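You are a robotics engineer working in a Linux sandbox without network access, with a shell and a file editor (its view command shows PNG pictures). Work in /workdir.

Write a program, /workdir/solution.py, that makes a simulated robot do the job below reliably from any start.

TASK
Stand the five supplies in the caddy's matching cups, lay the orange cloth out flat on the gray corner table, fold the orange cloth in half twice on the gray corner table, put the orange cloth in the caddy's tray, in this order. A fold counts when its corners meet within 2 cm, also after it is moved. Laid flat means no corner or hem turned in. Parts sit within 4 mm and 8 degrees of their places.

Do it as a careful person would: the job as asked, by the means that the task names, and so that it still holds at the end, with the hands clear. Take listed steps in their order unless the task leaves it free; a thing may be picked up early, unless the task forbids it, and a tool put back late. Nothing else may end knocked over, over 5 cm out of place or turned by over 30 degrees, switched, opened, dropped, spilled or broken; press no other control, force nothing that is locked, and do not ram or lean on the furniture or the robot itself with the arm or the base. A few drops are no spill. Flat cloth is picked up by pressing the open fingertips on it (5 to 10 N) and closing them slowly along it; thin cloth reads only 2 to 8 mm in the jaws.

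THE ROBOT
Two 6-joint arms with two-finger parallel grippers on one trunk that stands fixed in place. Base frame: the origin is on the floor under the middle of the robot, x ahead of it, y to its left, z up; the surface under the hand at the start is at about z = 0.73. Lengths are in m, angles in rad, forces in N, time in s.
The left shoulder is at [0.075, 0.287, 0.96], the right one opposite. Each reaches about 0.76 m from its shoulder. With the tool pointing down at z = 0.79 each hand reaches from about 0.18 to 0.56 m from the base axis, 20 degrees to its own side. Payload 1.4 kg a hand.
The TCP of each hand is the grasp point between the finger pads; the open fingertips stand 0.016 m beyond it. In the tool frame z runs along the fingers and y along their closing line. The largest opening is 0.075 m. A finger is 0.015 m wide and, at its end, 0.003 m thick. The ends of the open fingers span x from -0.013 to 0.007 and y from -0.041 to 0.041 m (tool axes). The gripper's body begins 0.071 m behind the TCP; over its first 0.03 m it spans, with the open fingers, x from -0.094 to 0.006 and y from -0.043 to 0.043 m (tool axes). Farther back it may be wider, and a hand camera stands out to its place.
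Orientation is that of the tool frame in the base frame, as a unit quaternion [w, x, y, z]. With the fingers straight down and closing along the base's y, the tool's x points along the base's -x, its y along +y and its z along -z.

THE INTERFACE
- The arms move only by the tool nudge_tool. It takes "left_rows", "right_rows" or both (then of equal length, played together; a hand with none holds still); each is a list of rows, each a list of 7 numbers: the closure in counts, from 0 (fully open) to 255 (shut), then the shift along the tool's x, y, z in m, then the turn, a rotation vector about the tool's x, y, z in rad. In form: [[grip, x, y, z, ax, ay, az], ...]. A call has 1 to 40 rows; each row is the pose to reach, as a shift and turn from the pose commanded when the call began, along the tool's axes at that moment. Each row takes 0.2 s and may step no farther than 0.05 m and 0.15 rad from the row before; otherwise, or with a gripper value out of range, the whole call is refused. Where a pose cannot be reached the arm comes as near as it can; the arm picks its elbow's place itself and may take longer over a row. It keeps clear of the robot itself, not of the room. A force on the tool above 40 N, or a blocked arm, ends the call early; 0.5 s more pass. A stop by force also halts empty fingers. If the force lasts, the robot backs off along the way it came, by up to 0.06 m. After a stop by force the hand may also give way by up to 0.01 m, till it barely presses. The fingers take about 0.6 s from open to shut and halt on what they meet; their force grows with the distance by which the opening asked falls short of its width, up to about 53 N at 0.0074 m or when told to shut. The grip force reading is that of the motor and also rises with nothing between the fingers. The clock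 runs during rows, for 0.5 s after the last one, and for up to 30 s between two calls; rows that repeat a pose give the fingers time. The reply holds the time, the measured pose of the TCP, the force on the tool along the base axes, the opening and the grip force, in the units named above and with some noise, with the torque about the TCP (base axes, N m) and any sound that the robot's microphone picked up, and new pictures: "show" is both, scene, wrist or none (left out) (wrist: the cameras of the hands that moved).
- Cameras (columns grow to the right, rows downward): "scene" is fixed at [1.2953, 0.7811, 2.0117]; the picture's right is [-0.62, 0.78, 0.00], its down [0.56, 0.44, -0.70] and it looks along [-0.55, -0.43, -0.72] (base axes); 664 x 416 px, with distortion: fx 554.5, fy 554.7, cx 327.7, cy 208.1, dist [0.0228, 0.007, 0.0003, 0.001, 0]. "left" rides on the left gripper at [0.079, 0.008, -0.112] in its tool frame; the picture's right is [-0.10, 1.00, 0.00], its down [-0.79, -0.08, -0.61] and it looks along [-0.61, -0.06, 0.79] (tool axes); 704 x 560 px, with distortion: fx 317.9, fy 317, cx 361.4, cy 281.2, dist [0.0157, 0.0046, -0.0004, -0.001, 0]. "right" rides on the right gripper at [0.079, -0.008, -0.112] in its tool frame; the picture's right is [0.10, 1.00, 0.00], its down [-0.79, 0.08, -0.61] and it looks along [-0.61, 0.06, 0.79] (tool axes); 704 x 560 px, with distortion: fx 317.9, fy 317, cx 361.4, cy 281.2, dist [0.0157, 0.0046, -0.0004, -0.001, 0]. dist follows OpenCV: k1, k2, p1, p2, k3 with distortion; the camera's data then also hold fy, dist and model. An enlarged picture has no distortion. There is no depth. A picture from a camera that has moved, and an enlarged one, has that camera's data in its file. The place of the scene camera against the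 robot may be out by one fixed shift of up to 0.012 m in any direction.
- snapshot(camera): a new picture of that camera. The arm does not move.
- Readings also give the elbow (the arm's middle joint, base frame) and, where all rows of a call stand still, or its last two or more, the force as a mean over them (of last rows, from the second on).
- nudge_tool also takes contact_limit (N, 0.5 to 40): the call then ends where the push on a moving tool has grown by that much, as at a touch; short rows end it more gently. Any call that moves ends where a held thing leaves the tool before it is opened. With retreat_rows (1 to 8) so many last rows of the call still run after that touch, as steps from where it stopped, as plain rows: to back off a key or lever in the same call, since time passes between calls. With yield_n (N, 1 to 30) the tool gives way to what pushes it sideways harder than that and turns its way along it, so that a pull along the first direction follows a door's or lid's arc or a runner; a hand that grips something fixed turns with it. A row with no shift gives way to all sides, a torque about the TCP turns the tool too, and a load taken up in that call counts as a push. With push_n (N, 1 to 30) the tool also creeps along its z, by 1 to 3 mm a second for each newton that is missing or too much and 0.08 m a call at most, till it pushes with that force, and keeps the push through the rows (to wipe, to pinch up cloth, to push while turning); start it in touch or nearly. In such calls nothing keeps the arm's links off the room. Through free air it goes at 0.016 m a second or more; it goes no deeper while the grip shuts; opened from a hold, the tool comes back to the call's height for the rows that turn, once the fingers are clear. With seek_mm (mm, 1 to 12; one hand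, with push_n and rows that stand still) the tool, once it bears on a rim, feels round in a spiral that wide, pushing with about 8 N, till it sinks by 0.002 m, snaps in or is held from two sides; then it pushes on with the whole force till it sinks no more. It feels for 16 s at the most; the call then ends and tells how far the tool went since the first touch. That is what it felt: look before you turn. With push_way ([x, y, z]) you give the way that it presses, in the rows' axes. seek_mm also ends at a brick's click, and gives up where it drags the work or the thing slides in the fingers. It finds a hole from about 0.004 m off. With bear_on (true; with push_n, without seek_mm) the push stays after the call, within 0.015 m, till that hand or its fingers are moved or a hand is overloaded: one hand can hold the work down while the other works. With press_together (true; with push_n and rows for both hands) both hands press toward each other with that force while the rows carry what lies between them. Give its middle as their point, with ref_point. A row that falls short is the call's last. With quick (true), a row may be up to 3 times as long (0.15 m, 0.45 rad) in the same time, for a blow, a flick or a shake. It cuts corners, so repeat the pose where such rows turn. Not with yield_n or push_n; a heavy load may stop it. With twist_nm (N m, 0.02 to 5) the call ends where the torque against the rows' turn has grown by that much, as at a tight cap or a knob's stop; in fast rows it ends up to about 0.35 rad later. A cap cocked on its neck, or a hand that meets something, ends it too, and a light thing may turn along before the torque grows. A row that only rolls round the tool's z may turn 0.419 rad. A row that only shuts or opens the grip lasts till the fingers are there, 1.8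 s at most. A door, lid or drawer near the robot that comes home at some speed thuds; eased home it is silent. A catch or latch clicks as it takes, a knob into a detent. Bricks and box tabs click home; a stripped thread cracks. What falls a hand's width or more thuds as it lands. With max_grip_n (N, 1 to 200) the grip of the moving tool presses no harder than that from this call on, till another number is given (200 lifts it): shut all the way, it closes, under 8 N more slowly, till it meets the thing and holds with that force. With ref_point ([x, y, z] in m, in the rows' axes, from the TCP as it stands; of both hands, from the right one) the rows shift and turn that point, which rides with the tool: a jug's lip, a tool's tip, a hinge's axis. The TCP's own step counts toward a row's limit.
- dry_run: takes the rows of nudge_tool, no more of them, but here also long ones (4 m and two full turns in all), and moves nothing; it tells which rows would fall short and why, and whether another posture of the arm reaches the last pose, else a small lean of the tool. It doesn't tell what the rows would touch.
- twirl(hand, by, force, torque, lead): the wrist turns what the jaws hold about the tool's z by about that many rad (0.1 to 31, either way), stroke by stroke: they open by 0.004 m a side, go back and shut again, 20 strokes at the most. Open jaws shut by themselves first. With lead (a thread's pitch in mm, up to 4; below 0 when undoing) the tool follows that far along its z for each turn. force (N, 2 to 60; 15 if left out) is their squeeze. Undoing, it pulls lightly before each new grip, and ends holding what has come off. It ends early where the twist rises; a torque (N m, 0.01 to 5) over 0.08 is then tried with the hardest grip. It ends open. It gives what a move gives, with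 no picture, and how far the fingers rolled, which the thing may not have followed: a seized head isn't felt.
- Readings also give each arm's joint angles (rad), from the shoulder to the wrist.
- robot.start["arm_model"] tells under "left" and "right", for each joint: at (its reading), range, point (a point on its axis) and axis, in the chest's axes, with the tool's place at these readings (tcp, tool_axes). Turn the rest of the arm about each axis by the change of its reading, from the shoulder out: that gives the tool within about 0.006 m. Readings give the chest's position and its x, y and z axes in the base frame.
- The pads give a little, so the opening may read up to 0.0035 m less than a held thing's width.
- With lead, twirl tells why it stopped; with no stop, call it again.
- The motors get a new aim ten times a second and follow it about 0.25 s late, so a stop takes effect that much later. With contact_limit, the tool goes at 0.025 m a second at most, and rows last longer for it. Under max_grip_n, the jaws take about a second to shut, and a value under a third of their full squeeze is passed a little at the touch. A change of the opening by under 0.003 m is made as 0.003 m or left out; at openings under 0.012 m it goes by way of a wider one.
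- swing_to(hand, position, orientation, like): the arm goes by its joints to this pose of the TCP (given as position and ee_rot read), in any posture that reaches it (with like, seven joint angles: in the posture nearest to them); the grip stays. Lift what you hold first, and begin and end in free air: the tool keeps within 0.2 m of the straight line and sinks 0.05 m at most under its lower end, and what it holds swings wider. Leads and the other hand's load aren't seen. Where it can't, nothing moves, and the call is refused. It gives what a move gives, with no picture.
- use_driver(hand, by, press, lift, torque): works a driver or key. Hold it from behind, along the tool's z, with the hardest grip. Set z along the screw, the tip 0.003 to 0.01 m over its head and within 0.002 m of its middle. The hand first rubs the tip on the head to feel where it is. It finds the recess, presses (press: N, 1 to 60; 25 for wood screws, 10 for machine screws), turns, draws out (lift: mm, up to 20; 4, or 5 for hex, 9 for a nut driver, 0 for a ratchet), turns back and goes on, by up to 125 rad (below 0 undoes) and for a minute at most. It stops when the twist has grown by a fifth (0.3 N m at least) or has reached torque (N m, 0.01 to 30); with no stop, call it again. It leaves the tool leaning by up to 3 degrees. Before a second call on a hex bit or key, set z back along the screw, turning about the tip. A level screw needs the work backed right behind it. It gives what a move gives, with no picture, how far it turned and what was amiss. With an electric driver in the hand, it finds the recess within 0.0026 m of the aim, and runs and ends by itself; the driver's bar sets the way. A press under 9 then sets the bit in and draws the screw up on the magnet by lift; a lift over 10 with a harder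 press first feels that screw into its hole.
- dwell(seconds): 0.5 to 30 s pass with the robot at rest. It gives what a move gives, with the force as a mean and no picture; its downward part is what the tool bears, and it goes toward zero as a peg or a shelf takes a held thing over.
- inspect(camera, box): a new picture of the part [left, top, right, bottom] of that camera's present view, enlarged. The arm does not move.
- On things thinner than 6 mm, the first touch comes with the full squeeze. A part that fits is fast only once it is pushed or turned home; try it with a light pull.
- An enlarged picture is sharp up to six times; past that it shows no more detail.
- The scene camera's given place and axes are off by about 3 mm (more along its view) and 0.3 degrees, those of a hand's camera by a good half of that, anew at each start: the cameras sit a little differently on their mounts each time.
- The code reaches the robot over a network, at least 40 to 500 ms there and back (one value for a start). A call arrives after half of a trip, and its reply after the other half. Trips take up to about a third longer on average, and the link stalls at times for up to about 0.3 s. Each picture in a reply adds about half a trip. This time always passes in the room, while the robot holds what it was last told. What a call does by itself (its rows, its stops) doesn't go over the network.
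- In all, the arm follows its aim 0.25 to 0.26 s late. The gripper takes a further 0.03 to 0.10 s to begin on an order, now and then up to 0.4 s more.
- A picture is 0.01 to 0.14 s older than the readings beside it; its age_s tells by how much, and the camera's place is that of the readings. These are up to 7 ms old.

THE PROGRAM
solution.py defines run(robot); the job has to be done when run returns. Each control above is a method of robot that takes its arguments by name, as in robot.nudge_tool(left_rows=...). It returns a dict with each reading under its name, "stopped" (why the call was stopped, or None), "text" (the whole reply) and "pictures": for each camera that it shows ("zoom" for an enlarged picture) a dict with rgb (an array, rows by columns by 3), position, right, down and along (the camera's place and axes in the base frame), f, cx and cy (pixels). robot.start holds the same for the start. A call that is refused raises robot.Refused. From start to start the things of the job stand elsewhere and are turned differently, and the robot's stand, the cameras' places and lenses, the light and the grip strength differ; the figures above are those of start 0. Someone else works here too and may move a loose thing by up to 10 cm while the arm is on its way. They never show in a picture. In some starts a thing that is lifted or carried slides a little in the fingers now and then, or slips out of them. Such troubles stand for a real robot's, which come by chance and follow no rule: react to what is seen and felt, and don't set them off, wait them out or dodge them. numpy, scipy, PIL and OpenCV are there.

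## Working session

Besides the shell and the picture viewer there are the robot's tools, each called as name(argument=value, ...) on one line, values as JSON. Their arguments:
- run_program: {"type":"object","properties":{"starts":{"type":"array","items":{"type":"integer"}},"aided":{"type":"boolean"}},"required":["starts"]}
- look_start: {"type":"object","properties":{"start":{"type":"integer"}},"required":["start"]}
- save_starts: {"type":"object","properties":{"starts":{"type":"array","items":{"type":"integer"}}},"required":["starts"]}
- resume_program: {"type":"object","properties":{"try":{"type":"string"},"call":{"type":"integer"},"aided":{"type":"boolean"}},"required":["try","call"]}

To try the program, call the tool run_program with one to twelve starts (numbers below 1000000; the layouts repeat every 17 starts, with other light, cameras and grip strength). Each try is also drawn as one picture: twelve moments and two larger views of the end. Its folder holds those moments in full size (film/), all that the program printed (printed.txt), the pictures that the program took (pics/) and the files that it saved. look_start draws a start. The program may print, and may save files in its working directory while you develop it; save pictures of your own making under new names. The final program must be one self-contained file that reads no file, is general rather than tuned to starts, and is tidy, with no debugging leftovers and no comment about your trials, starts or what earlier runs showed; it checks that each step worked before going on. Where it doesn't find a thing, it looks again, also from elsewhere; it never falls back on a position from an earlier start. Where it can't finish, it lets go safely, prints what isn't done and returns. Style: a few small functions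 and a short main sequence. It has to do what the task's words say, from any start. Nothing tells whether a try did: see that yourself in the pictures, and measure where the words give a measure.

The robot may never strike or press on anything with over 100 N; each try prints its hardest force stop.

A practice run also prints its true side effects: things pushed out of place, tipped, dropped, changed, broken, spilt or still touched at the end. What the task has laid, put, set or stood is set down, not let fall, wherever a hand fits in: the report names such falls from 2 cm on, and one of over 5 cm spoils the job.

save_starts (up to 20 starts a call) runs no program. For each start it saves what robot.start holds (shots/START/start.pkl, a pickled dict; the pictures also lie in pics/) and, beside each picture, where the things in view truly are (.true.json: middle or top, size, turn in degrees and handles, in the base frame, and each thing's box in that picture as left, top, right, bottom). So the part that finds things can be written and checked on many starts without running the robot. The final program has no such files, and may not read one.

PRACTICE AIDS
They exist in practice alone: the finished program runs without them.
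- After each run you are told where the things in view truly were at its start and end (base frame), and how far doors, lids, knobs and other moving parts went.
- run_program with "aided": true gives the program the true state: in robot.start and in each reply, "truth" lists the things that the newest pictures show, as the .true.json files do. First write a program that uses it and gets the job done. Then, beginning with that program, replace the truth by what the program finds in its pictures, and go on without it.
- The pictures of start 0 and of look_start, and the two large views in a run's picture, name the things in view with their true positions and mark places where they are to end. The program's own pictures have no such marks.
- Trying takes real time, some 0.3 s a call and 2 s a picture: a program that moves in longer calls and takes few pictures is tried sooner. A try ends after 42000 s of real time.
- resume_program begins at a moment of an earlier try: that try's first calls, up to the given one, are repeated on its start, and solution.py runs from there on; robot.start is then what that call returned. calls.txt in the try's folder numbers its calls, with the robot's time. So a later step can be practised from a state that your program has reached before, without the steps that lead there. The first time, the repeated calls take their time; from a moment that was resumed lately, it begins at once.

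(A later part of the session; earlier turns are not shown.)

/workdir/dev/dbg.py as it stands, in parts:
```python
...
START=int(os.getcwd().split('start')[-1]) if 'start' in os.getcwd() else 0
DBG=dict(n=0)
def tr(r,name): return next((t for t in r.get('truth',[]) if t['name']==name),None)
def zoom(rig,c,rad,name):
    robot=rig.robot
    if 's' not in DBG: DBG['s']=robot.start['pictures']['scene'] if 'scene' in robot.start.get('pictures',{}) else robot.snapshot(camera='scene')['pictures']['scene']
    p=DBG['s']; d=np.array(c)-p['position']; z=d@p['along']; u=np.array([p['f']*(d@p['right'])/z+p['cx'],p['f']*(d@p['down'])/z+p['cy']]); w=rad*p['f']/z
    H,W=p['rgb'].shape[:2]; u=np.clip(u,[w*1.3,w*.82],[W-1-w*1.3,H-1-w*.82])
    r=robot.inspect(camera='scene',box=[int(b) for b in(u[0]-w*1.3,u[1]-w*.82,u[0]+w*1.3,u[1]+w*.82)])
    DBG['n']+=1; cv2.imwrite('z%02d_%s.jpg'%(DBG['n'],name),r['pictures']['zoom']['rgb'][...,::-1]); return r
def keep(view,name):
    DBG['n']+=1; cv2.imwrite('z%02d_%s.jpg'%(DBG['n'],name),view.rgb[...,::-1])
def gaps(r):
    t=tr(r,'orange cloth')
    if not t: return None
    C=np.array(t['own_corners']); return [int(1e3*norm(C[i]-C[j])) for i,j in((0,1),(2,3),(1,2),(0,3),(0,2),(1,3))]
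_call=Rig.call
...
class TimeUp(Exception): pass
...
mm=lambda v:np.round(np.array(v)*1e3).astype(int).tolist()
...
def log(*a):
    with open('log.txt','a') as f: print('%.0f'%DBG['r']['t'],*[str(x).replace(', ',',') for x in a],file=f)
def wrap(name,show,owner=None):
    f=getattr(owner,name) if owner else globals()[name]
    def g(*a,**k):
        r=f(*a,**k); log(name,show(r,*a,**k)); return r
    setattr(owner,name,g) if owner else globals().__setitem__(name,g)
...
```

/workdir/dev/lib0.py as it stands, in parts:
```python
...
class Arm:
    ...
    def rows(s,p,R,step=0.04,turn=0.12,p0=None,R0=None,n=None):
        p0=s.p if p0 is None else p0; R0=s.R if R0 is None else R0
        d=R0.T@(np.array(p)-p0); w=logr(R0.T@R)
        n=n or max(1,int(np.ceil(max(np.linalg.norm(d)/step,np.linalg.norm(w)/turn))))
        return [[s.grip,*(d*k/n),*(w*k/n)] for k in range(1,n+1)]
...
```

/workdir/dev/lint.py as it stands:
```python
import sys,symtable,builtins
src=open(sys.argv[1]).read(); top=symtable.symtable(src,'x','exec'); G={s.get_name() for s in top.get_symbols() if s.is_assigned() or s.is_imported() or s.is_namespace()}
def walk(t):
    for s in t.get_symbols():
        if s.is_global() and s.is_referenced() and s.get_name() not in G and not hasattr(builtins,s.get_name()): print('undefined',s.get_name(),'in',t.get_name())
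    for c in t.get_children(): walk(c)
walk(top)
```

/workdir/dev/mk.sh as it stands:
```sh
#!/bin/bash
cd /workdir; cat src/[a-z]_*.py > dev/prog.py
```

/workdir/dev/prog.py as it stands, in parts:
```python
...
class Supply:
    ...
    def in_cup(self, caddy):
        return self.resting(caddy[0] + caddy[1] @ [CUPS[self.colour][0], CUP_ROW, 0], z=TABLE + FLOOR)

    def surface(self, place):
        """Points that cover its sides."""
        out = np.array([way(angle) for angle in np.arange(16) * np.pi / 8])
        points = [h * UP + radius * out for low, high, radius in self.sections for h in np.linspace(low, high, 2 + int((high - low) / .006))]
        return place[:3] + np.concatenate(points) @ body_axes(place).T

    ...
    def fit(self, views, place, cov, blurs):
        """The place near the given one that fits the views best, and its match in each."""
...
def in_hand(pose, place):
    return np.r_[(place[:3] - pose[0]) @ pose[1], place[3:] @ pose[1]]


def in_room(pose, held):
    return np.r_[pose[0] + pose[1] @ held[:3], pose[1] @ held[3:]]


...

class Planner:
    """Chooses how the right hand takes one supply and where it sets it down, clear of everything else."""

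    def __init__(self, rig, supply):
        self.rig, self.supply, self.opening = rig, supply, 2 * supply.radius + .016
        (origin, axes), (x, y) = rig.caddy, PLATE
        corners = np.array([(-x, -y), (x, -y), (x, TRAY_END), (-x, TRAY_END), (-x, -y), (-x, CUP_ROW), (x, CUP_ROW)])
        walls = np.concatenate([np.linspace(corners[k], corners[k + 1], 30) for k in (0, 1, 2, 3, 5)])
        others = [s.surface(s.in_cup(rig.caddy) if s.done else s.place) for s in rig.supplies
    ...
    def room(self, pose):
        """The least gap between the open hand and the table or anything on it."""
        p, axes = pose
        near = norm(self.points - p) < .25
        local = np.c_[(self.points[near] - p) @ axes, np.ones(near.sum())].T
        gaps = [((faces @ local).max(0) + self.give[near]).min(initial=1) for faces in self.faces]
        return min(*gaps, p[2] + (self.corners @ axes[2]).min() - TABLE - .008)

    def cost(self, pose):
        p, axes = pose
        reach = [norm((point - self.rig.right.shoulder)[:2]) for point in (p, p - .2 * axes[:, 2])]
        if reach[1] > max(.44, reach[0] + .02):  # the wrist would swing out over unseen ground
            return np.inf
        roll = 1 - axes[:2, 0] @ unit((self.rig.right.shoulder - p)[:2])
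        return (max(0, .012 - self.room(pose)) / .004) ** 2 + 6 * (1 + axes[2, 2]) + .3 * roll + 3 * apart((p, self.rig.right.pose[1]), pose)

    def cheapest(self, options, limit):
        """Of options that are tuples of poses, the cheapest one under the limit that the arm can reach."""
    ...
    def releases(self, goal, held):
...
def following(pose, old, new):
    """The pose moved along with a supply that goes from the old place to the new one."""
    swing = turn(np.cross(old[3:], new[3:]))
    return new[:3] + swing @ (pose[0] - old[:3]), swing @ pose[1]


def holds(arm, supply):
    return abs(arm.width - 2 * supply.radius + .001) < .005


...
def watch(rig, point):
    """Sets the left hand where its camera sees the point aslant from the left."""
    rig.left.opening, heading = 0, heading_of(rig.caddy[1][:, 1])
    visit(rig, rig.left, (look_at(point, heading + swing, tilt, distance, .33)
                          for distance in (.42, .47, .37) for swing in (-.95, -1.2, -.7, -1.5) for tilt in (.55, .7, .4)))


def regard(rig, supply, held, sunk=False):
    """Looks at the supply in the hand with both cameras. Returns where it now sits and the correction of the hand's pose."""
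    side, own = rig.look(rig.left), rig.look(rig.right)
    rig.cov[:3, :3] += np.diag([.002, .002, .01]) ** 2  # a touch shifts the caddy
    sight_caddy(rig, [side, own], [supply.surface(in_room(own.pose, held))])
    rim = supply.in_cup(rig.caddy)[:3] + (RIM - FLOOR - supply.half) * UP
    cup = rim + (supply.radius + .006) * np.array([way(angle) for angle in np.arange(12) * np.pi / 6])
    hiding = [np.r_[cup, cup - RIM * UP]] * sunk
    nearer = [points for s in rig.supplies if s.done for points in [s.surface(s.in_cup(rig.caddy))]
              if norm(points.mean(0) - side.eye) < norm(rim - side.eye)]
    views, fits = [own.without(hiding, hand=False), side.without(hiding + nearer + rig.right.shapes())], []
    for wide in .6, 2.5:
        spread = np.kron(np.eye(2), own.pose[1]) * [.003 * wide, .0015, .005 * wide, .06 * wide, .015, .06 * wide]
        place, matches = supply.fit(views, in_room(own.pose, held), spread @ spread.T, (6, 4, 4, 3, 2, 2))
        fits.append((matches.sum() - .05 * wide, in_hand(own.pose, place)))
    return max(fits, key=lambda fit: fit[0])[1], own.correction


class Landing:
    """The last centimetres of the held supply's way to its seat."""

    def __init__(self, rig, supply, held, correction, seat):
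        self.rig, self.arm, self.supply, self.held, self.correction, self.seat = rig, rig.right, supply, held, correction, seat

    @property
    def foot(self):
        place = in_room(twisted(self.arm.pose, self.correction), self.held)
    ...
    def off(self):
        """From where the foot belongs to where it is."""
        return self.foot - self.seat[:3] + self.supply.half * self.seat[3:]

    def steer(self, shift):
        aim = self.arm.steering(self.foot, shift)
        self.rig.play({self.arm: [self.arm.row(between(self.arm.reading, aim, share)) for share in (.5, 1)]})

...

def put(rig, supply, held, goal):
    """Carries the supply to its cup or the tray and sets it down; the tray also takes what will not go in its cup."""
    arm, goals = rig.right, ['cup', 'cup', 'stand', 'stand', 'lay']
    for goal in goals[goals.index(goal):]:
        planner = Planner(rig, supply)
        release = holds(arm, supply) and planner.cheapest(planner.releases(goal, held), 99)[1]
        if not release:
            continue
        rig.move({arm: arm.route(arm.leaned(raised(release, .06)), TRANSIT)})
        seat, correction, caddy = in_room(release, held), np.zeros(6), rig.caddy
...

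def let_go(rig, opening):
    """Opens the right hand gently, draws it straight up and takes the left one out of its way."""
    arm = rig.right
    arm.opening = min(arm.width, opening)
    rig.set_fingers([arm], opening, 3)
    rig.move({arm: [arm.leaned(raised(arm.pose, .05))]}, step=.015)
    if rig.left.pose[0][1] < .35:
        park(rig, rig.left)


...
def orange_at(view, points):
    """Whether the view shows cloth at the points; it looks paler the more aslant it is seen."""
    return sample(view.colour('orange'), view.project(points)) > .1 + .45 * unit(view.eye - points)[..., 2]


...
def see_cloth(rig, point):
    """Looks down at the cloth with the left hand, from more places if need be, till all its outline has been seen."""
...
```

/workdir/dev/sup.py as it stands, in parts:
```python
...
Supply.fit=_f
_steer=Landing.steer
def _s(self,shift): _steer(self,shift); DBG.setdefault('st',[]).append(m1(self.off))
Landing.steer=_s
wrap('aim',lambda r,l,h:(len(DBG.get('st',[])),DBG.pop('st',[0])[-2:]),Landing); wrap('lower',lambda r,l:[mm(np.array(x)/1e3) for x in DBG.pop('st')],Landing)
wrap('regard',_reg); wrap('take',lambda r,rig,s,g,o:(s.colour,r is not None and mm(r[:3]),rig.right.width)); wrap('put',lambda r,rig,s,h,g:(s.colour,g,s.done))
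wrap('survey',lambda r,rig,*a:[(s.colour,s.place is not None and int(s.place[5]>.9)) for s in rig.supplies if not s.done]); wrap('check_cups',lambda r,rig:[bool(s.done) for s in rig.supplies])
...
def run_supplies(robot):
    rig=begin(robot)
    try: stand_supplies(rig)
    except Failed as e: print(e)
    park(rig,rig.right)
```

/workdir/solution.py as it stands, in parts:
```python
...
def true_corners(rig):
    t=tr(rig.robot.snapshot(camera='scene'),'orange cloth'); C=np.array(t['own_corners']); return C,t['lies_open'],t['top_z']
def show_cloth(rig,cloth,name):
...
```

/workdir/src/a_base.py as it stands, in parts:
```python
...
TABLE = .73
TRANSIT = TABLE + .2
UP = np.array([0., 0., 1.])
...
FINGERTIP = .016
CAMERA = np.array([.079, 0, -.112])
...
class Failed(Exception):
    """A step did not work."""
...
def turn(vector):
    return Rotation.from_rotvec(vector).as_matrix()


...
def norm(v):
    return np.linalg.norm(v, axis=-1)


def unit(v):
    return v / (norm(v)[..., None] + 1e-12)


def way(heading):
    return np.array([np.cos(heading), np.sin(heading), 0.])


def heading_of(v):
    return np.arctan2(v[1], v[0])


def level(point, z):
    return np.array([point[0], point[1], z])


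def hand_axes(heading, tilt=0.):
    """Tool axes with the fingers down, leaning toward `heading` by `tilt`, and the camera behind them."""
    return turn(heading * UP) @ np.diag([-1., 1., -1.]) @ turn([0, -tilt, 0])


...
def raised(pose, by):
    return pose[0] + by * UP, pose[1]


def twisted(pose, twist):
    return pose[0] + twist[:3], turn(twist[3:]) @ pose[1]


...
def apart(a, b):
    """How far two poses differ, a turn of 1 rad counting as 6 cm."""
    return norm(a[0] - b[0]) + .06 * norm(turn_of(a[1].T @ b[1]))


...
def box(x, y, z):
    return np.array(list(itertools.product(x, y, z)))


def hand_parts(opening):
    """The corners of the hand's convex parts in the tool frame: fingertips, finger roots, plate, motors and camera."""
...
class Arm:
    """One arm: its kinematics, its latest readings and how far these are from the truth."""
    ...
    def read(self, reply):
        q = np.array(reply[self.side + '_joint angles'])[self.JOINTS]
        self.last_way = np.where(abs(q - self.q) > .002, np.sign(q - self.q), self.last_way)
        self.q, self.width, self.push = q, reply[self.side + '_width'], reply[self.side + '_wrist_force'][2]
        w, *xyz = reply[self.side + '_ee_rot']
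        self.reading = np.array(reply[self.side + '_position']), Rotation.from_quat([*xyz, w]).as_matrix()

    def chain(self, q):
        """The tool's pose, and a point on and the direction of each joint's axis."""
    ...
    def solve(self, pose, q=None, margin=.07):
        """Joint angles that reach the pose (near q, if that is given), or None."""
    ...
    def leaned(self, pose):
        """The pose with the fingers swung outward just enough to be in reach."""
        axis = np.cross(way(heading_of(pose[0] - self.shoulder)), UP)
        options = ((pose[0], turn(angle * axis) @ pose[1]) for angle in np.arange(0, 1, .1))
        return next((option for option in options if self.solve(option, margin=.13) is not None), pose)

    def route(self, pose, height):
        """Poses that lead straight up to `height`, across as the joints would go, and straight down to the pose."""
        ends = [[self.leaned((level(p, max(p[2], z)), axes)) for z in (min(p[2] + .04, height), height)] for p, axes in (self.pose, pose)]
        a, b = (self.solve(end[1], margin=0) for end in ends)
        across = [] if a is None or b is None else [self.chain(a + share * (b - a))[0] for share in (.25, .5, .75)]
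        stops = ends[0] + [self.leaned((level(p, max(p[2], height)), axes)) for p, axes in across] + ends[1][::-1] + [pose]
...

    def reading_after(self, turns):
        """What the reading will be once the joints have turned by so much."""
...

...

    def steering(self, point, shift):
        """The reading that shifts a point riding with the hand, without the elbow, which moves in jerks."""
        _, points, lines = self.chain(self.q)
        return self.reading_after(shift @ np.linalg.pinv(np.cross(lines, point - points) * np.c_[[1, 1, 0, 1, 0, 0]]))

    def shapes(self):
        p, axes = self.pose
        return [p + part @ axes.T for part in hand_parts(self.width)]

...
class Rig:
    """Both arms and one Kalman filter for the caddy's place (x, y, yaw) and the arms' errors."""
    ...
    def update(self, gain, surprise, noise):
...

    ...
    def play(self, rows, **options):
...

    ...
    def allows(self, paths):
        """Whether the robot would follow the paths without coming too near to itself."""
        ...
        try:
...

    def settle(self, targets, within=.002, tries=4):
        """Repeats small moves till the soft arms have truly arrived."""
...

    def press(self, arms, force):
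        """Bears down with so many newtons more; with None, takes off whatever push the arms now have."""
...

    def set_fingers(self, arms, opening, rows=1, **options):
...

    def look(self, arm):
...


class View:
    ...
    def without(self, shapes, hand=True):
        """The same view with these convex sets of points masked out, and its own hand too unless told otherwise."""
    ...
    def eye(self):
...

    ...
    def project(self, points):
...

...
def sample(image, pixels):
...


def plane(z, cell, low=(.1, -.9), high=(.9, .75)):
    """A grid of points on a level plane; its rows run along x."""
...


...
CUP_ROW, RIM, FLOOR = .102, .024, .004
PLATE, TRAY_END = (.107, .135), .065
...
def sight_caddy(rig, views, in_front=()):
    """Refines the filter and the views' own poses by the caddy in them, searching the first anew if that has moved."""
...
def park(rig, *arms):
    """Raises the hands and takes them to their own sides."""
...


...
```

View /workdir/pics/w1.png

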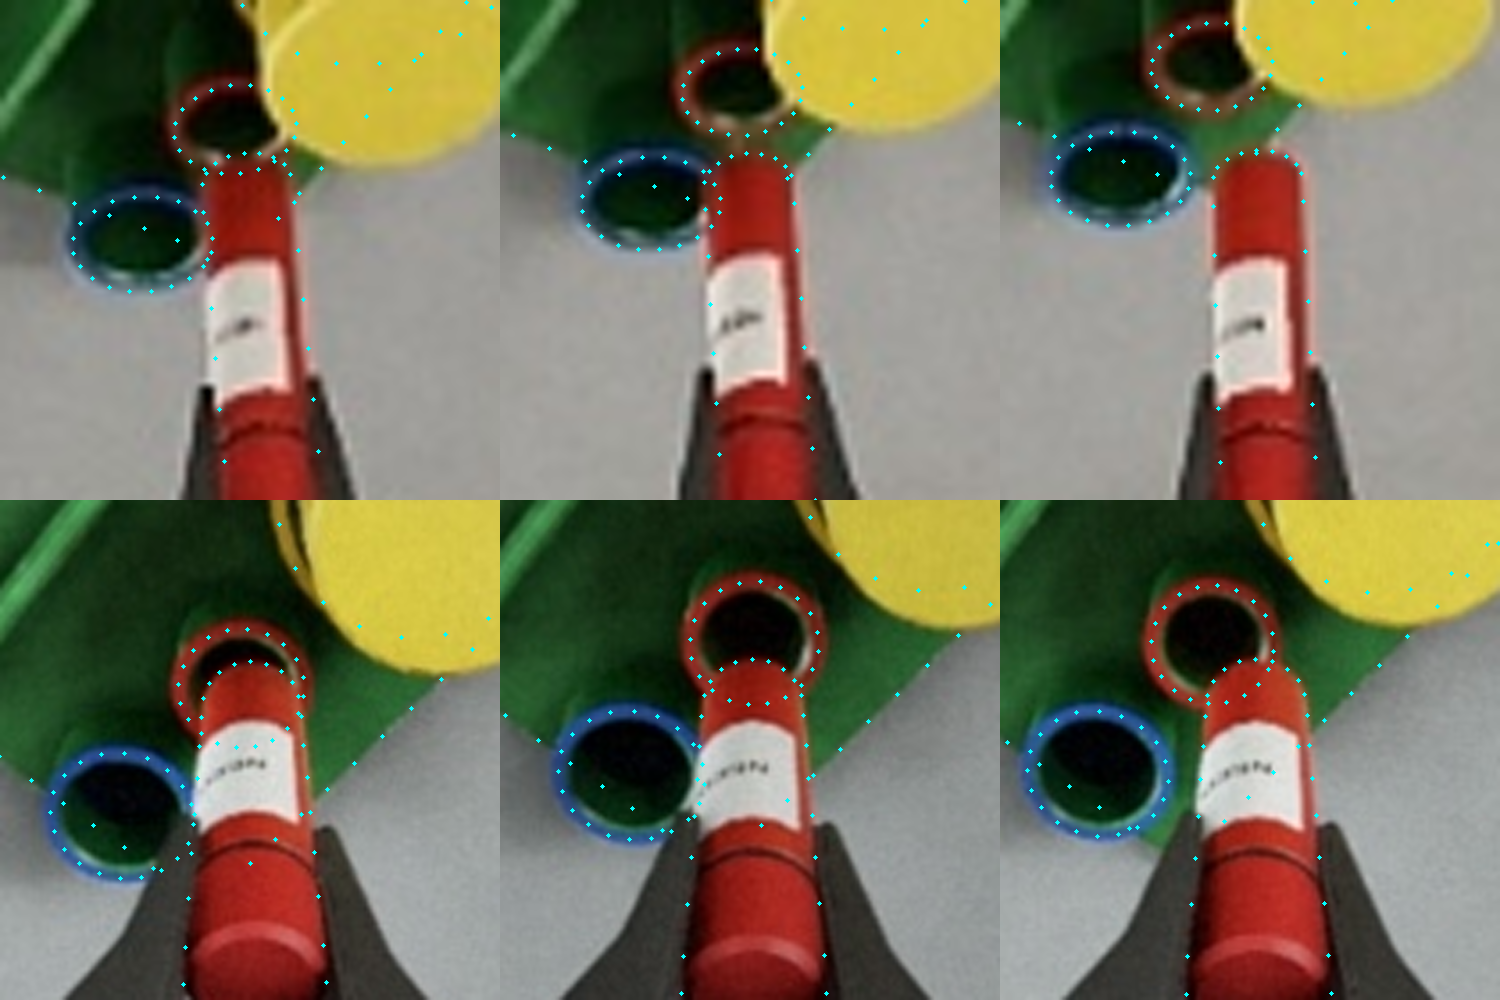

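```bash
cd /workdir; python - <<'E'
import re
def sub(f,a,b):
    s=open(f).read(); assert s.count(a)==1,(f,a,s.count(a)); open(f,'w').write(s.replace(a,b))
def between(f,a,b,new):
    s=open(f).read(); i=s.index(a); j=s.index(b,i); open(f,'w').write(s[:i]+new+s[j:])
sub('src/a_base.py','''    def steering(self, point, shift):
        """The reading that shifts a point riding with the hand, without the elbow, which moves in jerks."""
        _, points, lines = self.chain(self.q)
        return self.reading_after(shift @ np.linalg.pinv(np.cross(lines, point - points) * np.c_[[1, 1, 0, 1, 0, 0]]))
''','''    def steering(self, point, shift):
        """The reading that shifts a point riding with the hand: by the wrist alone if only x and y are given,
        and never by the elbow, which moves in jerks."""
        _, points, lines = self.chain(self.q)
        used = [0, 0, 0, 1, 1, 0] if len(shift) == 2 else [1, 1, 0, 1, 0, 0]
        return self.reading_after(shift @ np.linalg.pinv(np.cross(lines, point - points)[:, :len(shift)] * np.c_[used]))
''')
between('src/c_plan.py','class Planner:','    def cost(self','''class Room:
    """What stands on the table, for a hand with the given opening to keep clear of."""

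    def __init__(self, rig, opening, besides=None):
        (origin, axes), (x, y) = rig.caddy, PLATE
        corners = np.array([(-x, -y), (x, -y), (x, TRAY_END), (-x, TRAY_END), (-x, -y), (-x, CUP_ROW), (x, CUP_ROW)])
        walls = np.concatenate([np.linspace(corners[k], corners[k + 1], 30) for k in (0, 1, 2, 3, 5)])
        self.supplies = [s.surface(s.in_cup(rig.caddy) if s.done else s.place) for s in rig.supplies
                         if s is not besides and (s.done or s.place is not None)]
        self.points = np.concatenate([rig.soft, origin + np.c_[walls, np.full(len(walls), RIM - .004)] @ axes.T, *self.supplies])
        self.give = .02 * (np.arange(len(self.points)) < len(rig.soft))
        parts = hand_parts(opening)
        self.faces = [np.unique(ConvexHull(part).equations.round(5), axis=0) for part in parts]
        self.corners = np.concatenate(parts[2:])

    def gap(self, pose):
        """The least gap between the hand and the table or anything on it."""
        p, axes = pose
        near = norm(self.points - p) < .25
        local = np.c_[(self.points[near] - p) @ axes, np.ones(near.sum())].T
        gaps = [((faces @ local).max(0) + self.give[near]).min(initial=1) for faces in self.faces]
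        return min(*gaps, p[2] + (self.corners @ axes[2]).min() - TABLE - .008)


class Planner:
    """Chooses how the right hand takes one supply and where it sets it down, clear of everything else."""

    def __init__(self, rig, supply):
        self.rig, self.supply, self.opening = rig, supply, 2 * supply.radius + .016
        self.room, (origin, axes) = Room(rig, self.opening, supply), rig.caddy
        spots = origin + np.array([(0, -.035, 0), (-.04, -.045, 0), (.04, -.045, 0), (0, 0, 0), (0, -.07, 0)]) @ axes.T
        self.spots = [spot for spot in spots if all(norm((other - spot)[:, :2]).min() > .06 for other in self.room.supplies)]

''')
sub('src/c_plan.py','self.room(pose)','self.room.gap(pose)')
between('src/d_supplies.py','def regard(','class Landing','''def regard(rig, supply, held):
    """Looks at the supply in the hand with both cameras. Returns where it now sits and the correction of the hand's pose."""
    side, own = rig.look(rig.left), rig.look(rig.right)
    rig.cov[:3, :3] += np.diag([.002, .002, .01]) ** 2  # a touch shifts the caddy
    expected = in_room(own.pose, held)
    sight_caddy(rig, [side, own], [supply.surface(expected)])
    nearer = [points for s in rig.supplies if s.done for points in [s.surface(s.in_cup(rig.caddy))]
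              if norm(points.mean(0) - side.eye) < norm(expected[:3] - side.eye)]
    views, fits = [own.without([], hand=False), side.without(nearer + rig.right.shapes())], []
    for wide in .6, 2.5:
        spread = np.kron(np.eye(2), own.pose[1]) * [.003 * wide, .0015, .005 * wide, .06 * wide, .015, .06 * wide]
        place, matches = supply.fit(views, in_room(own.pose, held), spread @ spread.T, (6, 4, 4, 3, 2, 2))
        fits.append((matches.sum() - .05 * wide, in_hand(own.pose, place)))
    return max(fits, key=lambda fit: fit[0])[1], own.correction


''')
between('src/d_supplies.py','    def steer(self','def let_go','''    def steer(self, *shifts):
        self.rig.play({self.arm: [self.arm.row(self.arm.steering(self.foot, shift)) for shift in shifts]})

    def aim(self, height):
        """Sinks to just over this height above the seat, closing in on the middle meanwhile."""
        for _ in range(6):
            gap = self.off[2] - height
            if norm(self.off[:2]) < .0012 and gap < .006:
                return
            shift = level(-self.off, -np.clip(.6 * (gap - .003), 0, .008) if gap > .001 else .006)
            self.steer(shift / 2, shift)

    def lower(self):
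        """Goes down in short strokes till it is there or something bears it."""
        for _ in range(8):
            before = self.off[2]
            if before < .001 or self.owed > .007:
                return
            stroke = min(before + .002, .008)
            self.steer(-stroke / 2 * UP, -stroke * UP)
            self.owed += stroke + self.off[2] - before

    def enter(self):
        """Lowers it into its cup, feeling round in widening circles if it rests on the rim. Tells whether it went in."""
        self.aim(RIM - FLOOR)
        self.lower()
        for radius in .006, .009, .012, .015:
            if self.off[2] < .012:
                break
            self.steer(*(radius * way(angle)[:2] for angle in np.arange(8) * np.pi / 3.5), np.zeros(2))
            self.owed = .006 if self.off[2] > .017 else 0
            self.lower()
        return self.off[2] < .012

    def ease(self):
        """Finishes the way down and takes the push off."""
        self.owed = min(self.owed, .004)
        self.lower()
        self.steer(max(self.owed, .002) * UP)


def insert(rig, supply, held, correction, release):
    """Stands the supply in its cup, starting over if it stays on the rim. Returns where it then sits in the hand."""
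    arm, depth = rig.right, RIM - FLOOR
    for _ in range(4):
        if (release[1] @ held[3:])[2] < .93 or not holds(arm, supply):
            break
        upright = twisted(following(release, in_room(release, held), supply.in_cup(rig.caddy)), -correction)
        rig.move({arm: [raised(upright, depth + .024), raised(upright, depth + .016)]}, step=.02)
        held, correction = regard(rig, supply, held)
        landing = Landing(rig, supply, held, correction, supply.in_cup(rig.caddy))
        if norm(landing.off[:2]) < .015 and holds(arm, supply):
            supply.done = landing.enter()
            if supply.done:
                landing.ease()
                break
            rig.move({arm: [raised(arm.pose, .03)]}, step=.015)
    return held


def set_down(rig, supply, held, correction, release, seat):
    """Lowers the supply to a seat on a flat surface."""
    arm, release = rig.right, twisted(following(release, in_room(release, held), seat), -correction)
    rig.move({arm: [raised(release, .03), raised(release, .018)]}, step=.02)
    rig.settle({arm: raised(release, .012)}, .004, 2)
    landing = Landing(rig, supply, held, correction, seat)
    landing.lower()
    landing.ease()
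    supply.place = seat if holds(arm, supply) else None


def put(rig, supply, held, goal, grip):
    """Carries the supply to its cup or the tray; the tray also takes what will not go in its cup, else it goes back."""
    arm, goals, home = rig.right, ['cup', 'cup', 'stand', 'stand', 'lay'], in_room(grip, held)
    for goal in goals[goals.index(goal):]:
        planner = Planner(rig, supply)
        release = holds(arm, supply) and planner.cheapest(planner.releases(goal, held), 99)[1]
        if not release:
            continue
        rig.move({arm: arm.route(arm.leaned(raised(release, .06)), TRANSIT)})
        seat, correction, caddy = in_room(release, held), np.zeros(6), rig.caddy
        if goal == 'lay':
            sight_caddy(rig, [rig.look(arm)], [supply.surface(in_room(arm.pose, held))])
        elif holds(arm, supply):
            watch(rig, seat[:3] + .01 * UP)
            held, correction = regard(rig, supply, held)
        as_planned = goal == 'lay' or apart(caddy, rig.caddy) < .015 and (release[1] @ held[3:])[2] > .97
        if as_planned and holds(arm, supply):
            if goal != 'cup':
                return set_down(rig, supply, held, correction, release, np.r_[seat[:3] + rig.caddy[0] - caddy[0], seat[3:]])
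            held = insert(rig, supply, held, correction, release)
            if supply.done:
                return
        park(rig, rig.left)
    if holds(arm, supply):
        rig.move({arm: arm.route(arm.leaned(raised(grip, .06)), TRANSIT)})
        set_down(rig, supply, held, np.zeros(6), grip, home)


''')
sub('src/d_supplies.py','''held, correction, seat

    @property
    def foot''','''held, correction, seat
        self.owed = 0.  # how far the hand has been sent down without going

    @property
    def foot''')
sub('src/d_supplies.py','put(rig, supply, held, goal)\n','put(rig, supply, held, goal, rig.right.pose)\n')
E
cat >> src/e_see.py <<'E'


def corner_in(view, near, outward):
    """The cloth's corner that points `outward` near the given point, as this view shows it; or None."""
    grid = level(near, 0) + plane(TABLE + .003, .001, (-.05, -.05), (.05, .05))
    points = grid[cv2.morphologyEx(np.uint8(orange_at(view, grid)), cv2.MORPH_OPEN, np.ones((3, 3))) > 0]
    if len(points) < 100:
        return None
    corner = points[np.argsort(points @ outward)[-4:]].mean(0)
    clear = sample(view.free, view.project(corner + .002 * outward)[None])[0] and abs(corner - near)[:2].max() < .047
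    return corner if clear else None
E
cat > src/f_cloth.py <<'E'


# ---------------------------------------------------------------- handling the cloth

SIDE = .302
INSET = .012
HANG = .18


def fingertip(pose):
    return pose[0] + pose[1] @ [np.clip(-.05 * pose[1][2, 0] - .004, -.013, .005), 0, FINGERTIP]


def tip_at(point, axes, height=0.):
    """The pose that has the fingertips so far above this point of the table."""
    return level(point, TABLE + height) - fingertip((0, axes)), axes


def stance(room, arm, point, heading, tilt, height=0., twist=.45):
    """The pose with the fingertips over the point that is clear and in reach, with as little more twist and tilt as may be."""
    options = itertools.product(np.arange(-8, 9) * .15, np.arange(0, .86 + 1.5 * height - tilt, .07))
    for swing, more in sorted(options, key=lambda option: abs(option[0]) + .8 * option[1]):
        pose = tip_at(point, hand_axes(heading + swing, tilt + more), height)
        if abs(swing) < twist + .01 and (pose[0] + pose[1] @ CAMERA)[0] > .205 and room.gap(pose) > .008:
            if arm.solve(raised(pose, .01), margin=.1) is not None:
                return pose
    raise Failed('the cloth is out of reach')


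class Hold:
    """Both hands on the ends of a line across the cloth: in line if there is room for that, else leaning toward each other."""

    def __init__(self, rig, right, left):
        self.rig, self.arms, self.room = rig, (rig.right, rig.left), Room(rig, .04)
        self.spots, self.heading, self.span = [right, left], heading_of(left - right), norm(left - right)
        self.styles = ((0, .3), (0, .1)) if self.span > .2 else ((0, .68), (np.pi, .68))

    def poses(self, points, heading, height, twist):
        return [stance(self.room, arm, point, heading + back, tilt, height, twist)
                for arm, point, (back, tilt) in zip(self.arms, points, self.styles)]

    def carrying(self, middle, heading, height):
        half = (self.span / 2 - .002) * way(heading)
        return self.poses((middle - half, middle + half), heading, height, 1.2)

    def move(self, stops, **options):
        return self.rig.move(dict(zip(self.arms, map(list, zip(*stops)))), **options)

    def approach(self):
        """Brings the open hands near the spots, drawn back along the fingers."""
        self.axes = [axes for _, axes in self.poses(self.spots, self.heading, 0, .45)]
        near = [(p - .08 * axes[:, 2], axes) for p, axes in map(tip_at, self.spots, self.axes)]
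        for arm in self.arms:
            arm.opening = .04
        self.move([[arm.leaned((level(p - .04 * axes[:, 2], TRANSIT), axes)) for arm, (p, axes) in zip(self.arms, near)], near], step=.04)

    def edges(self, lengths):
        """For each hand, the corners that it sees at these distances before and behind its spot."""
        ahead, found = way(self.heading - np.pi / 2), []
        for arm, spot, out in zip(self.arms, self.spots, (-way(self.heading), way(self.heading))):
            view = self.rig.look(arm)
            found.append([corner_in(view, spot + INSET * out + length * ahead, unit(out + np.sign(length) * ahead)) for length in lengths])
        return found

    def pinch(self, opening, force):
        """Presses the open fingertips on the spots, closes them slowly and lifts a little."""
        rig = self.rig
        above = lambda height: [tip_at(spot, axes, height) for spot, axes in zip(self.spots, self.axes)]
        for arm in self.arms:
            arm.opening = opening
        self.move([above(.025), above(.012)], step=.02)
        rig.settle(dict(zip(self.arms, above(.009))), .0025, 4)
        self.move([above(0)], step=.004)
        rig.press(self.arms, force)
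        rig.set_fingers(self.arms, 0, int(opening / .005), max_grip_n=200)
        rig.set_fingers(self.arms, 0, 2)
        rig.press(self.arms, -force)
        self.move([[tip_at(fingertip(arm.pose), axes, .03) for arm, axes in zip(self.arms, self.axes)]], step=.012)

    def lay(self, end, heading, onward, run_up, floor=0.):
        """Lifts the cloth till it hangs and trails it down, toward `onward`, so that the hands come to rest round `end`."""
        middle, start = np.mean(self.spots, 0), end - (.147 + run_up) * onward
        stops = [self.carrying(middle, self.heading, height) for height in (.09, HANG)]
        stops += [self.carrying(middle + share * (start - middle), self.heading + share * (heading - self.heading), HANG)
                  for share in (.25, .5, .75, 1, 1)]
        down = [self.carrying(end - back * onward, heading, floor + height) for back, height in ((.147, .135), (.084, .08), (.021, .025), (0, .008))]
        self.move(stops, step=.025)
        self.move(down, step=.015)
        self.rig.settle(dict(zip(self.arms, self.carrying(end, heading, floor + .005))), .004, 1)

    def release(self, shift):
        self.rig.set_fingers(self.arms, .025, 4)
        poses = [(arm.pose[0] + shift, arm.pose[1]) for arm in self.arms]
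        self.move([[raised(pose, .004) for pose in poses], [arm.leaned(raised(pose, .08)) for arm, pose in zip(self.arms, poses)]], step=.015)


def caddy_left(rig):
    origin, axes = rig.caddy
    return (origin + box((-PLATE[0], PLATE[0]), (-PLATE[1], PLATE[1]), [0]) @ axes.T)[:, 1].max()
E
cat > dev/exp10.py <<'E'
def true_corners(rig):
    t=tr(rig.robot.snapshot(camera='scene'),'orange cloth'); DBG['C']=C=np.array(t['own_corners']); return C,t['lies_open'],t['top_z']
def show_cloth(rig,cloth,name):
    C,op,top=true_corners(rig); err=[mm((c-C[norm(C-c).argmin()])[:2]) for c in cloth.corners]
    log(name,'sides',mm(cloth.sides),'area %.4f'%cloth.area,'gaps',gaps(dict(truth=[dict(name='orange cloth',own_corners=C)])),op,top,'NR',mm(cloth.corners[0][:2]),'yaw %.0f'%np.degrees(heading_of(cloth.corners[1]-cloth.corners[0])),'err',err); keep(DBG['v'],name)
def truth_note(rig,name,c,rad=.2):
    C,op,top=true_corners(rig); log(name,'gaps',gaps(dict(truth=[dict(name='orange cloth',own_corners=C)])),op,top,mm(C),[a.width for a in rig.arms]); zoom(rig,c,rad,name)
_mv=Hold.move
def _m(self,stops,**k):
    ok=self.rig.allows(dict(zip(self.arms,map(list,zip(*stops))))); st=_mv(self,stops,**k)
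    if st or not ok: log('MOVE',ok,st)
    return st
Hold.move=_m
def centred(rig,cloth,force):
    C=cloth.corners; a,b=(C[0]+C[1])/2,(C[2]+C[3])/2; v=unit(b-a); hold=Hold(rig,a+INSET*v,b-INSET*v); hold.approach()
    E=hold.edges((-.151,.151))
    for i,(e,s) in enumerate(zip(E,(1,-1))):
        if e[0] is not None and e[1] is not None: new=(e[0]+e[1])/2+s*INSET*v; log(' hover',i,mm(new-hold.spots[i]),mm(norm(e[0]-e[1]))); hold.spots[i]=new
        else: log(' hover',i,'blind',[x is None for x in e])
    hold.pinch(.04,force); E=hold.edges((-.125,.125)); ah=way(hold.heading-np.pi/2)
    log(' pinched',[[None if c is None else mm((c-fingertip(a.pose))@ah) for c in e] for a,e in zip(hold.arms,E)],'off',[mm((fingertip(a.pose)-s)@ah) for a,s in zip(hold.arms,hold.spots)],'tilt',[round(np.arccos(-x[2,2]),2) for x in hold.axes])
    return hold
def tug(rig,cloth,goal,yaw,mode):
    C=cloth.corners; u=unit(C[3]-C[0]); ahead=np.cross(u,UP); mid=(C[0]+C[3])/2+.151*ahead; d=unit(level(goal-mid,0)); rot=yaw-heading_of(ahead); room=Room(rig,.075)
    if mode==2: arms=rig.right,rig.left; spots=[C[0]+.025*u+.02*ahead,C[3]-.025*u+.02*ahead]; heads=[heading_of(spots[0]-rig.right.shoulder),np.pi/2]; op=0
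    else: arms=rig.left,; spots=[mid+d*(.135,.07)[mode]]; heads=[(heading_of(d)+np.pi/2)%np.pi-np.pi/2]; op=.075
    for a in arms: a.opening=op
    P=[stance(room,a,s,h,(.3 if a is rig.right else 0)) for a,s,h in zip(arms,spots,heads)]
    rig.move({a:[a.leaned(raised(p,.12)),a.leaned(raised(p,.05)),raised(p,.02)] for a,p in zip(arms,P)}); rig.settle({a:raised(p,.006) for a,p in zip(arms,P)},.004,2)
    rig.move({a:[p] for a,p in zip(arms,P)},step=.004); rig.play({a:[a.row(a.reading)]*4 for a in arms},push_n=5,push_way=(-UP@arms[0].pose[1]).tolist())
    path={a:[tip_at(mid+k*(goal-mid)+turn(k*rot*UP)@(s-mid),turn(k*rot*(a is rig.left)*UP)@p[1],fingertip(a.pose)[2]-TABLE) for k in(.5,1)] for a,s,p in zip(arms,spots,P)}
    st=rig.move(path,step=.012,push_n=5,push_way=(-UP@arms[0].pose[1]).tolist())
    log('tug',mode,mm(goal-mid),'rot %.0f'%np.degrees(rot),st,[mm(fingertip(a.pose)-fingertip(path[a][-1])) for a in arms],[a.push for a in arms])
    rig.move({a:[raised(a.pose,.03),a.leaned(raised(a.pose,.1))] for a in arms},step=.02)
def run_cloth(robot,mode,var):
    rig=begin(robot); R,L=rig.right,rig.left
    for s in rig.supplies: s.done=True
    cloth=see_cloth(rig,[.5,.33]); show_cloth(rig,cloth,'start'); left=caddy_left(rig)
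    if mode is not None:
        goal=np.array([.42,max(left+.1,.11)+.151,TABLE]); park(rig,L); tug(rig,cloth,goal,-.15,mode); park(rig,R); truth_note(rig,'slid',goal,.25)
        cloth=see_cloth(rig,goal); show_cloth(rig,cloth,'slid')
    hold=centred(rig,cloth,8); truth_note(rig,'pinch1',np.mean(hold.spots,0),.25)
    end=np.array([.41,max(left+.2,.19),TABLE]); hold.lay(end,0,way(np.pi/2),.05); hold.release(way(np.pi/2)*(.005,.025)[var%2]); park(rig,R,L); truth_note(rig,'fold1',end-[0,.07,0])
    cloth=see_cloth(rig,end-[0,.07,0]); show_cloth(rig,cloth,'one'); park(rig,L)
    hold=centred(rig,cloth,(10,15)[var//2%2]); mid=np.mean(hold.spots,0); truth_note(rig,'pinch2',mid)
    end=level([.43,mid[1]],TABLE); hold.lay(end,np.pi/2,way(0),.04); hold.release(way(0)*(.005,.025)[var%2]); park(rig,R,L); truth_note(rig,'fold2',end-[.07,0,0],.15)
    cloth=see_cloth(rig,end-[.07,0,0]); show_cloth(rig,cloth,'two'); park(rig,L)
    C=cloth.corners; v=unit(C[2]-C[1]); back=np.cross(UP,v); op,ins=((.04,.012),(.05,.02),(.03,.005))[var%3]
    hold=Hold(rig,C[1]+INSET*v+ins*back,C[2]-INSET*v+ins*back); hold.approach(); rig.look(R); rig.look(L); hold.pinch(op,12); rig.look(R); rig.look(L); truth_note(rig,'pinch3',end-[.05,0,0],.15)
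    o,a=rig.caddy; end=o+a@[0,-.098,0]; hold.lay(end,heading_of(-a[:,0]),-a[:,1],.01,FLOOR); hold.release(0); park(rig,R,L); truth_note(rig,'tray',o,.17)
def run(robot):
    DBG['cap']=420; k=START//17
    try:
        if k<3: run_supplies(robot)
        else: run_cloth(robot,None if k<9 else (k-9)%3,k)
    except (TimeUp,Failed) as e: print('ended',repr(e))
E
python - <<'E'
s=open('/workdir/dev/sup.py').read()
i=s.index('_steer=Landing.steer'); j=s.index("wrap('regard'")
s=s[:i]+'''_steer=Landing.steer
def _s(self,*shifts): _steer(self,*shifts); DBG.setdefault('st',[]).append(('W' if len(shifts)>2 else '')+','.join(map(str,mm(self.off)))+'/%.0f'%self.arm.push)
Landing.steer=_s
wrap('aim',lambda r,l,h:(len(DBG.get('st',[])),DBG.pop('st',[0])[-1:]),Landing); wrap('enter',lambda r,l:(bool(r),' '.join(DBG.pop('st',[]))),Landing); wrap('ease',lambda r,l:' '.join(DBG.pop('st',[])),Landing)
'''+s[j:].replace("lambda r,rig,s,h,g:(s.colour,g,s.done)","lambda r,rig,s,h,g,*a:(s.colour,g,bool(s.done))")
open('/workdir/dev/sup.py','w').write(s)
E
cat > dev/sim.py <<'E'
"""Kinematic stand-in for the robot: ideal moves, flat drawing of the cloth."""
import sys,os,pickle,numpy as np,cv2; sys.path.insert(0,'/workdir/dev')
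from mock import Mock
from scipy.spatial.transform import Rotation as Ro
class Sim(Mock):
    def __init__(s,k,M):
        super().__init__(k); s.M=M; s.r={a:b for a,b in s.start.items() if a!='pictures'}; s.arms={d:M.Arm(d,s.start,np.zeros(12)) for d in('left','right')}
        s.mount={d:(s.start['pictures'][d],a.reading) for d,a in s.arms.items()}; s.poly=np.array(s.T['orange cloth']['own_corners']); s.poly[:,2]=.732; s.short=[]
    def nudge_tool(s,show=None,**k):
        M=s.M; pics={}
        for d,a in s.arms.items():
            if d+'_rows' not in k: continue
            p,R=a.reading; rows=np.array(k[d+'_rows']); st=np.diff(np.r_[np.zeros((1,6)),rows[:,1:]],axis=0); assert len(rows)<=40 and M.norm(st[:,:3]).max()<.0501
            for row in rows:
                pose=p+R@row[1:4],R@M.turn(row[4:]); q=a.solve(pose,a.q,0)
                if q is None: s.short.append((d,pose[0].round(3).tolist(),round(s.r['t']))); q=a.solve(pose,None,0)
                if q is not None: a.q=q
            a.reading=pose; x,y,z,w=Ro.from_matrix(pose[1]).as_quat(); J=np.zeros(7); J[a.JOINTS]=a.q
            s.r.update({d+'_position':pose[0],d+'_ee_rot':[w,x,y,z],d+'_joint angles':J,d+'_width':max(.002,.075*(1-row[0]/255))}); a.read(s.r)
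            if show:
                c,(p0,R0)=s.mount[d]; W=lambda pose:pose[1]@R0.T; pic=dict(c,position=pose[0]+W(pose)@(c['position']-p0),**{n:W(pose)@c[n] for n in('right','down','along')}); pic.pop('dist',0)
                t=a.pose; H,Wd=c['rgb'].shape[:2]; u,v=np.meshgrid(np.arange(Wd),np.arange(H)); ray=(pic['along']+((u-c['cx'])/c['f'])[...,None]*pic['right']+((v-c['cy'])/c['f'])[...,None]*pic['down'])@(W(t)@W(pose).T).T
                e=t[0]+W(t)@(c['position']-p0); G=e+ray*((.732-e[2])/np.minimum(ray[...,2:],-.01)); sg=np.array([np.cross(b-a_,G-a_)[...,2] for a_,b in zip(s.poly,np.roll(s.poly,-1,0))])
                im=np.full((H,Wd,3),150,np.uint8); im[(sg>0).all(0)|(sg<0).all(0)]=(240,130,30); pic['rgb']=im; pics[d]=pic
        s.r['t']+=.5+.2*len(rows); return dict(s.r,stopped=None,text='',pictures=pics,truth=[])
    def snapshot(s,camera): return dict(truth=[dict(name='orange cloth',own_corners=s.poly,lies_open=1,top_z=.73)],pictures=s.start['pictures'])
    def inspect(s,**k): return dict(pictures=dict(zoom=dict(rgb=np.zeros((4,4,3),np.uint8))))
def setup(k):
    os.makedirs(f'/tmp/sim_start{k}',exist_ok=True); os.chdir(f'/tmp/sim_start{k}'); os.system('rm -f *'); import importlib.util as I
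    sp=I.spec_from_file_location('sol','/workdir/solution.py'); M=I.module_from_spec(sp); sp.loader.exec_module(M); S=Sim(k,M); M.dump=lambda *a,**k:0
    def begin(robot):
        rig=M.Rig(robot); g=S.T['green caddy']; rig.state[:3]=*g['centre'][:2],np.radians(g['yaw']); rig.set_fingers(rig.arms,0); M.park(rig,*rig.arms); return rig
    M.begin=begin; lay=M.Hold.lay
    def l(h,end,heading,onward,*a):
        lay(h,end,heading,onward,*a); w=(h.span/2+.012)*M.way(heading); S.poly=M.level(end,.732)+np.array([w+.019*onward,-w+.019*onward,-w-.132*onward,w-.132*onward])
    M.Hold.lay=l
    return M,S
if __name__=='__main__':
    for k in map(int,sys.argv[1:]):
        M,S=setup(k); tug=M.tug
        def t(rig,cloth,goal,yaw,mode): tug(rig,cloth,goal,yaw,mode); S.poly=M.level(goal,.732)+np.array([(1,1,0),(1,-1,0),(-1,-1,0),(-1,1,0)])*.151@M.turn(yaw*M.UP).T
        M.tug=t; print('==',k,k%17); M.run(S); print([l.split()[1] for l in open('log.txt')][-1],'t',round(S.r['t']),'short',S.short[:1],len(S.short),[l.strip() for l in open('log.txt') if 'blind' in l])
E
dev/mk.sh; cat dev/prog.py dev/dbg.py dev/sup.py dev/exp10.py > solution.py; python dev/lint.py solution.py; time python dev/sim.py 53 58 62 153 171 191; cat /tmp/sim_start53/log.txt | cut -c1-200
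```

```text
== 53 2
tray t 141 short [] 0 []
== 58 7
ended Failed('the cloth is out of reach')
one t 59 short [('right', [0.272, 0.243, 0.761], 43)] 3 []
== 62 11
tray t 140 short [] 0 []
== 153 0
tray t 155 short [] 0 []
== 171 1
tray t 155 short [] 0 []
== 191 4
tray t 158 short [('right', [0.273, 0.281, 0.761], 66)] 4 []
14 start sides [302,300,302,302] area 0.0925 gaps [302,302,304,303,432,423] 1 0.73 NR [324,136] yaw -1 err [[2,0],[0,1],[0,-1],[1,0]]
21  hover 0 [-1,-2,1] 299
21  hover 1 [-1,-1,1] 300
32  pinched [[-147,None],[-146,153]] off [-3,-3] tilt [np.float64(0.65),np.float64(0.1)]
32 pinch1 gaps [302,302,304,303,432,423] 1 0.73 [[323,438,732],[322,136,732],[626,129,732],[626,431,732]] [0.002,0.002]
54 fold1 gaps [301,301,151,151,336,336] 1 0.73 [[561,209,732],[259,209,732],[259,58,732],[561,58,732]] [np.float64(0.025),np.float64(0.025)]
62 one sides [300,150,300,148] area 0.0463 gaps [301,301,151,151,336,336] 1 0.73 NR [260,60] yaw 0 err [[1,2],[-1,2],[-1,1],[1,-1]]
69  hover 0 [1,-3,1] 297
69  hover 1 [0,1,1] 298
81  pinched [[-137,158],[-138,None]] off [-13,-10] tilt [np.float64(0.68),np.float64(0.68)]
81 pinch2 gaps [301,301,151,151,336,336] 1 0.73 [[561,209,732],[259,209,732],[259,58,732],[561,58,732]] [0.002,0.002]
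96 fold2 gaps [149,149,151,151,212,212] 1 0.73 [[449,208,732],[449,59,732],[298,59,732],[298,208,732]] [np.float64(0.025),np.float64(0.025)]
104 two sides [148,148,150,148] area 0.0227 gaps [149,149,151,151,212,212] 1 0.73 NR [300,60] yaw 0 err [[2,1],[-1,1],[-1,0],[0,0]]
123 pinch3 gaps [149,149,151,151,212,212] 1 0.73 [[449,208,732],[449,59,732],[298,59,732],[298,208,732]] [0.002,0.002]
141 tray gaps [148,148,151,151,211,211] 1 0.73 [[233,-206,732],[279,-347,732],[422,-300,732],[376,-159,732]] [np.float64(0.025),np.float64(0.025)]
real	0m25.044s
user	0m23.243s
sys	0m2.705s
```

```bash
cd /workdir; python - <<'E'
s=open('dev/exp10.py').read()
s=s.replace("rig.play({a:[a.row(a.reading)]*4 for a in arms},push_n=5,push_way=(-UP@arms[0].pose[1]).tolist())","opt={} if mode==2 else dict(push_n=5,push_way=(-UP@arms[0].pose[1]).tolist())\n    rig.press(arms,7) if mode==2 else rig.play({a:[a.row(a.reading)]*4 for a in arms},**opt)")
s=s.replace("st=rig.move(path,step=.012,push_n=5,push_way=(-UP@arms[0].pose[1]).tolist())","st=rig.move(path,step=.012,**opt)").replace("round(np.arccos(-x[2,2]),2)","round(float(np.arccos(-x[2,2])),2)").replace("[a.width for a in rig.arms]","[float(a.width) for a in rig.arms]")
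open('dev/exp10.py','w').write(s)
s=open('src/f_cloth.py').read()
s=s.replace("self.move([[raised(pose, .004) for pose in poses], [arm.leaned(raised(pose, .08)) for arm, pose in zip(self.arms, poses)]], step=.015)","self.move([[arm.leaned(raised(pose, up)) for arm, pose in zip(self.arms, poses)] for up in (.004, .08)], step=.015)")
open('src/f_cloth.py','w').write(s)
E
dev/mk.sh; cat dev/prog.py dev/dbg.py dev/sup.py dev/exp10.py > solution.py; python dev/lint.py solution.py; python dev/sim.py 79 98 105 195
```

```text
== 79 11
tray t 140 short [] 0 []
== 98 13
ended Failed('the cloth is out of reach')
pinch3 t 132 short [] 0 []
== 105 3
ended Failed('the cloth is out of reach')
pinch3 t 130 short [] 0 []
== 195 8
tray t 162 short [] 0 []
```

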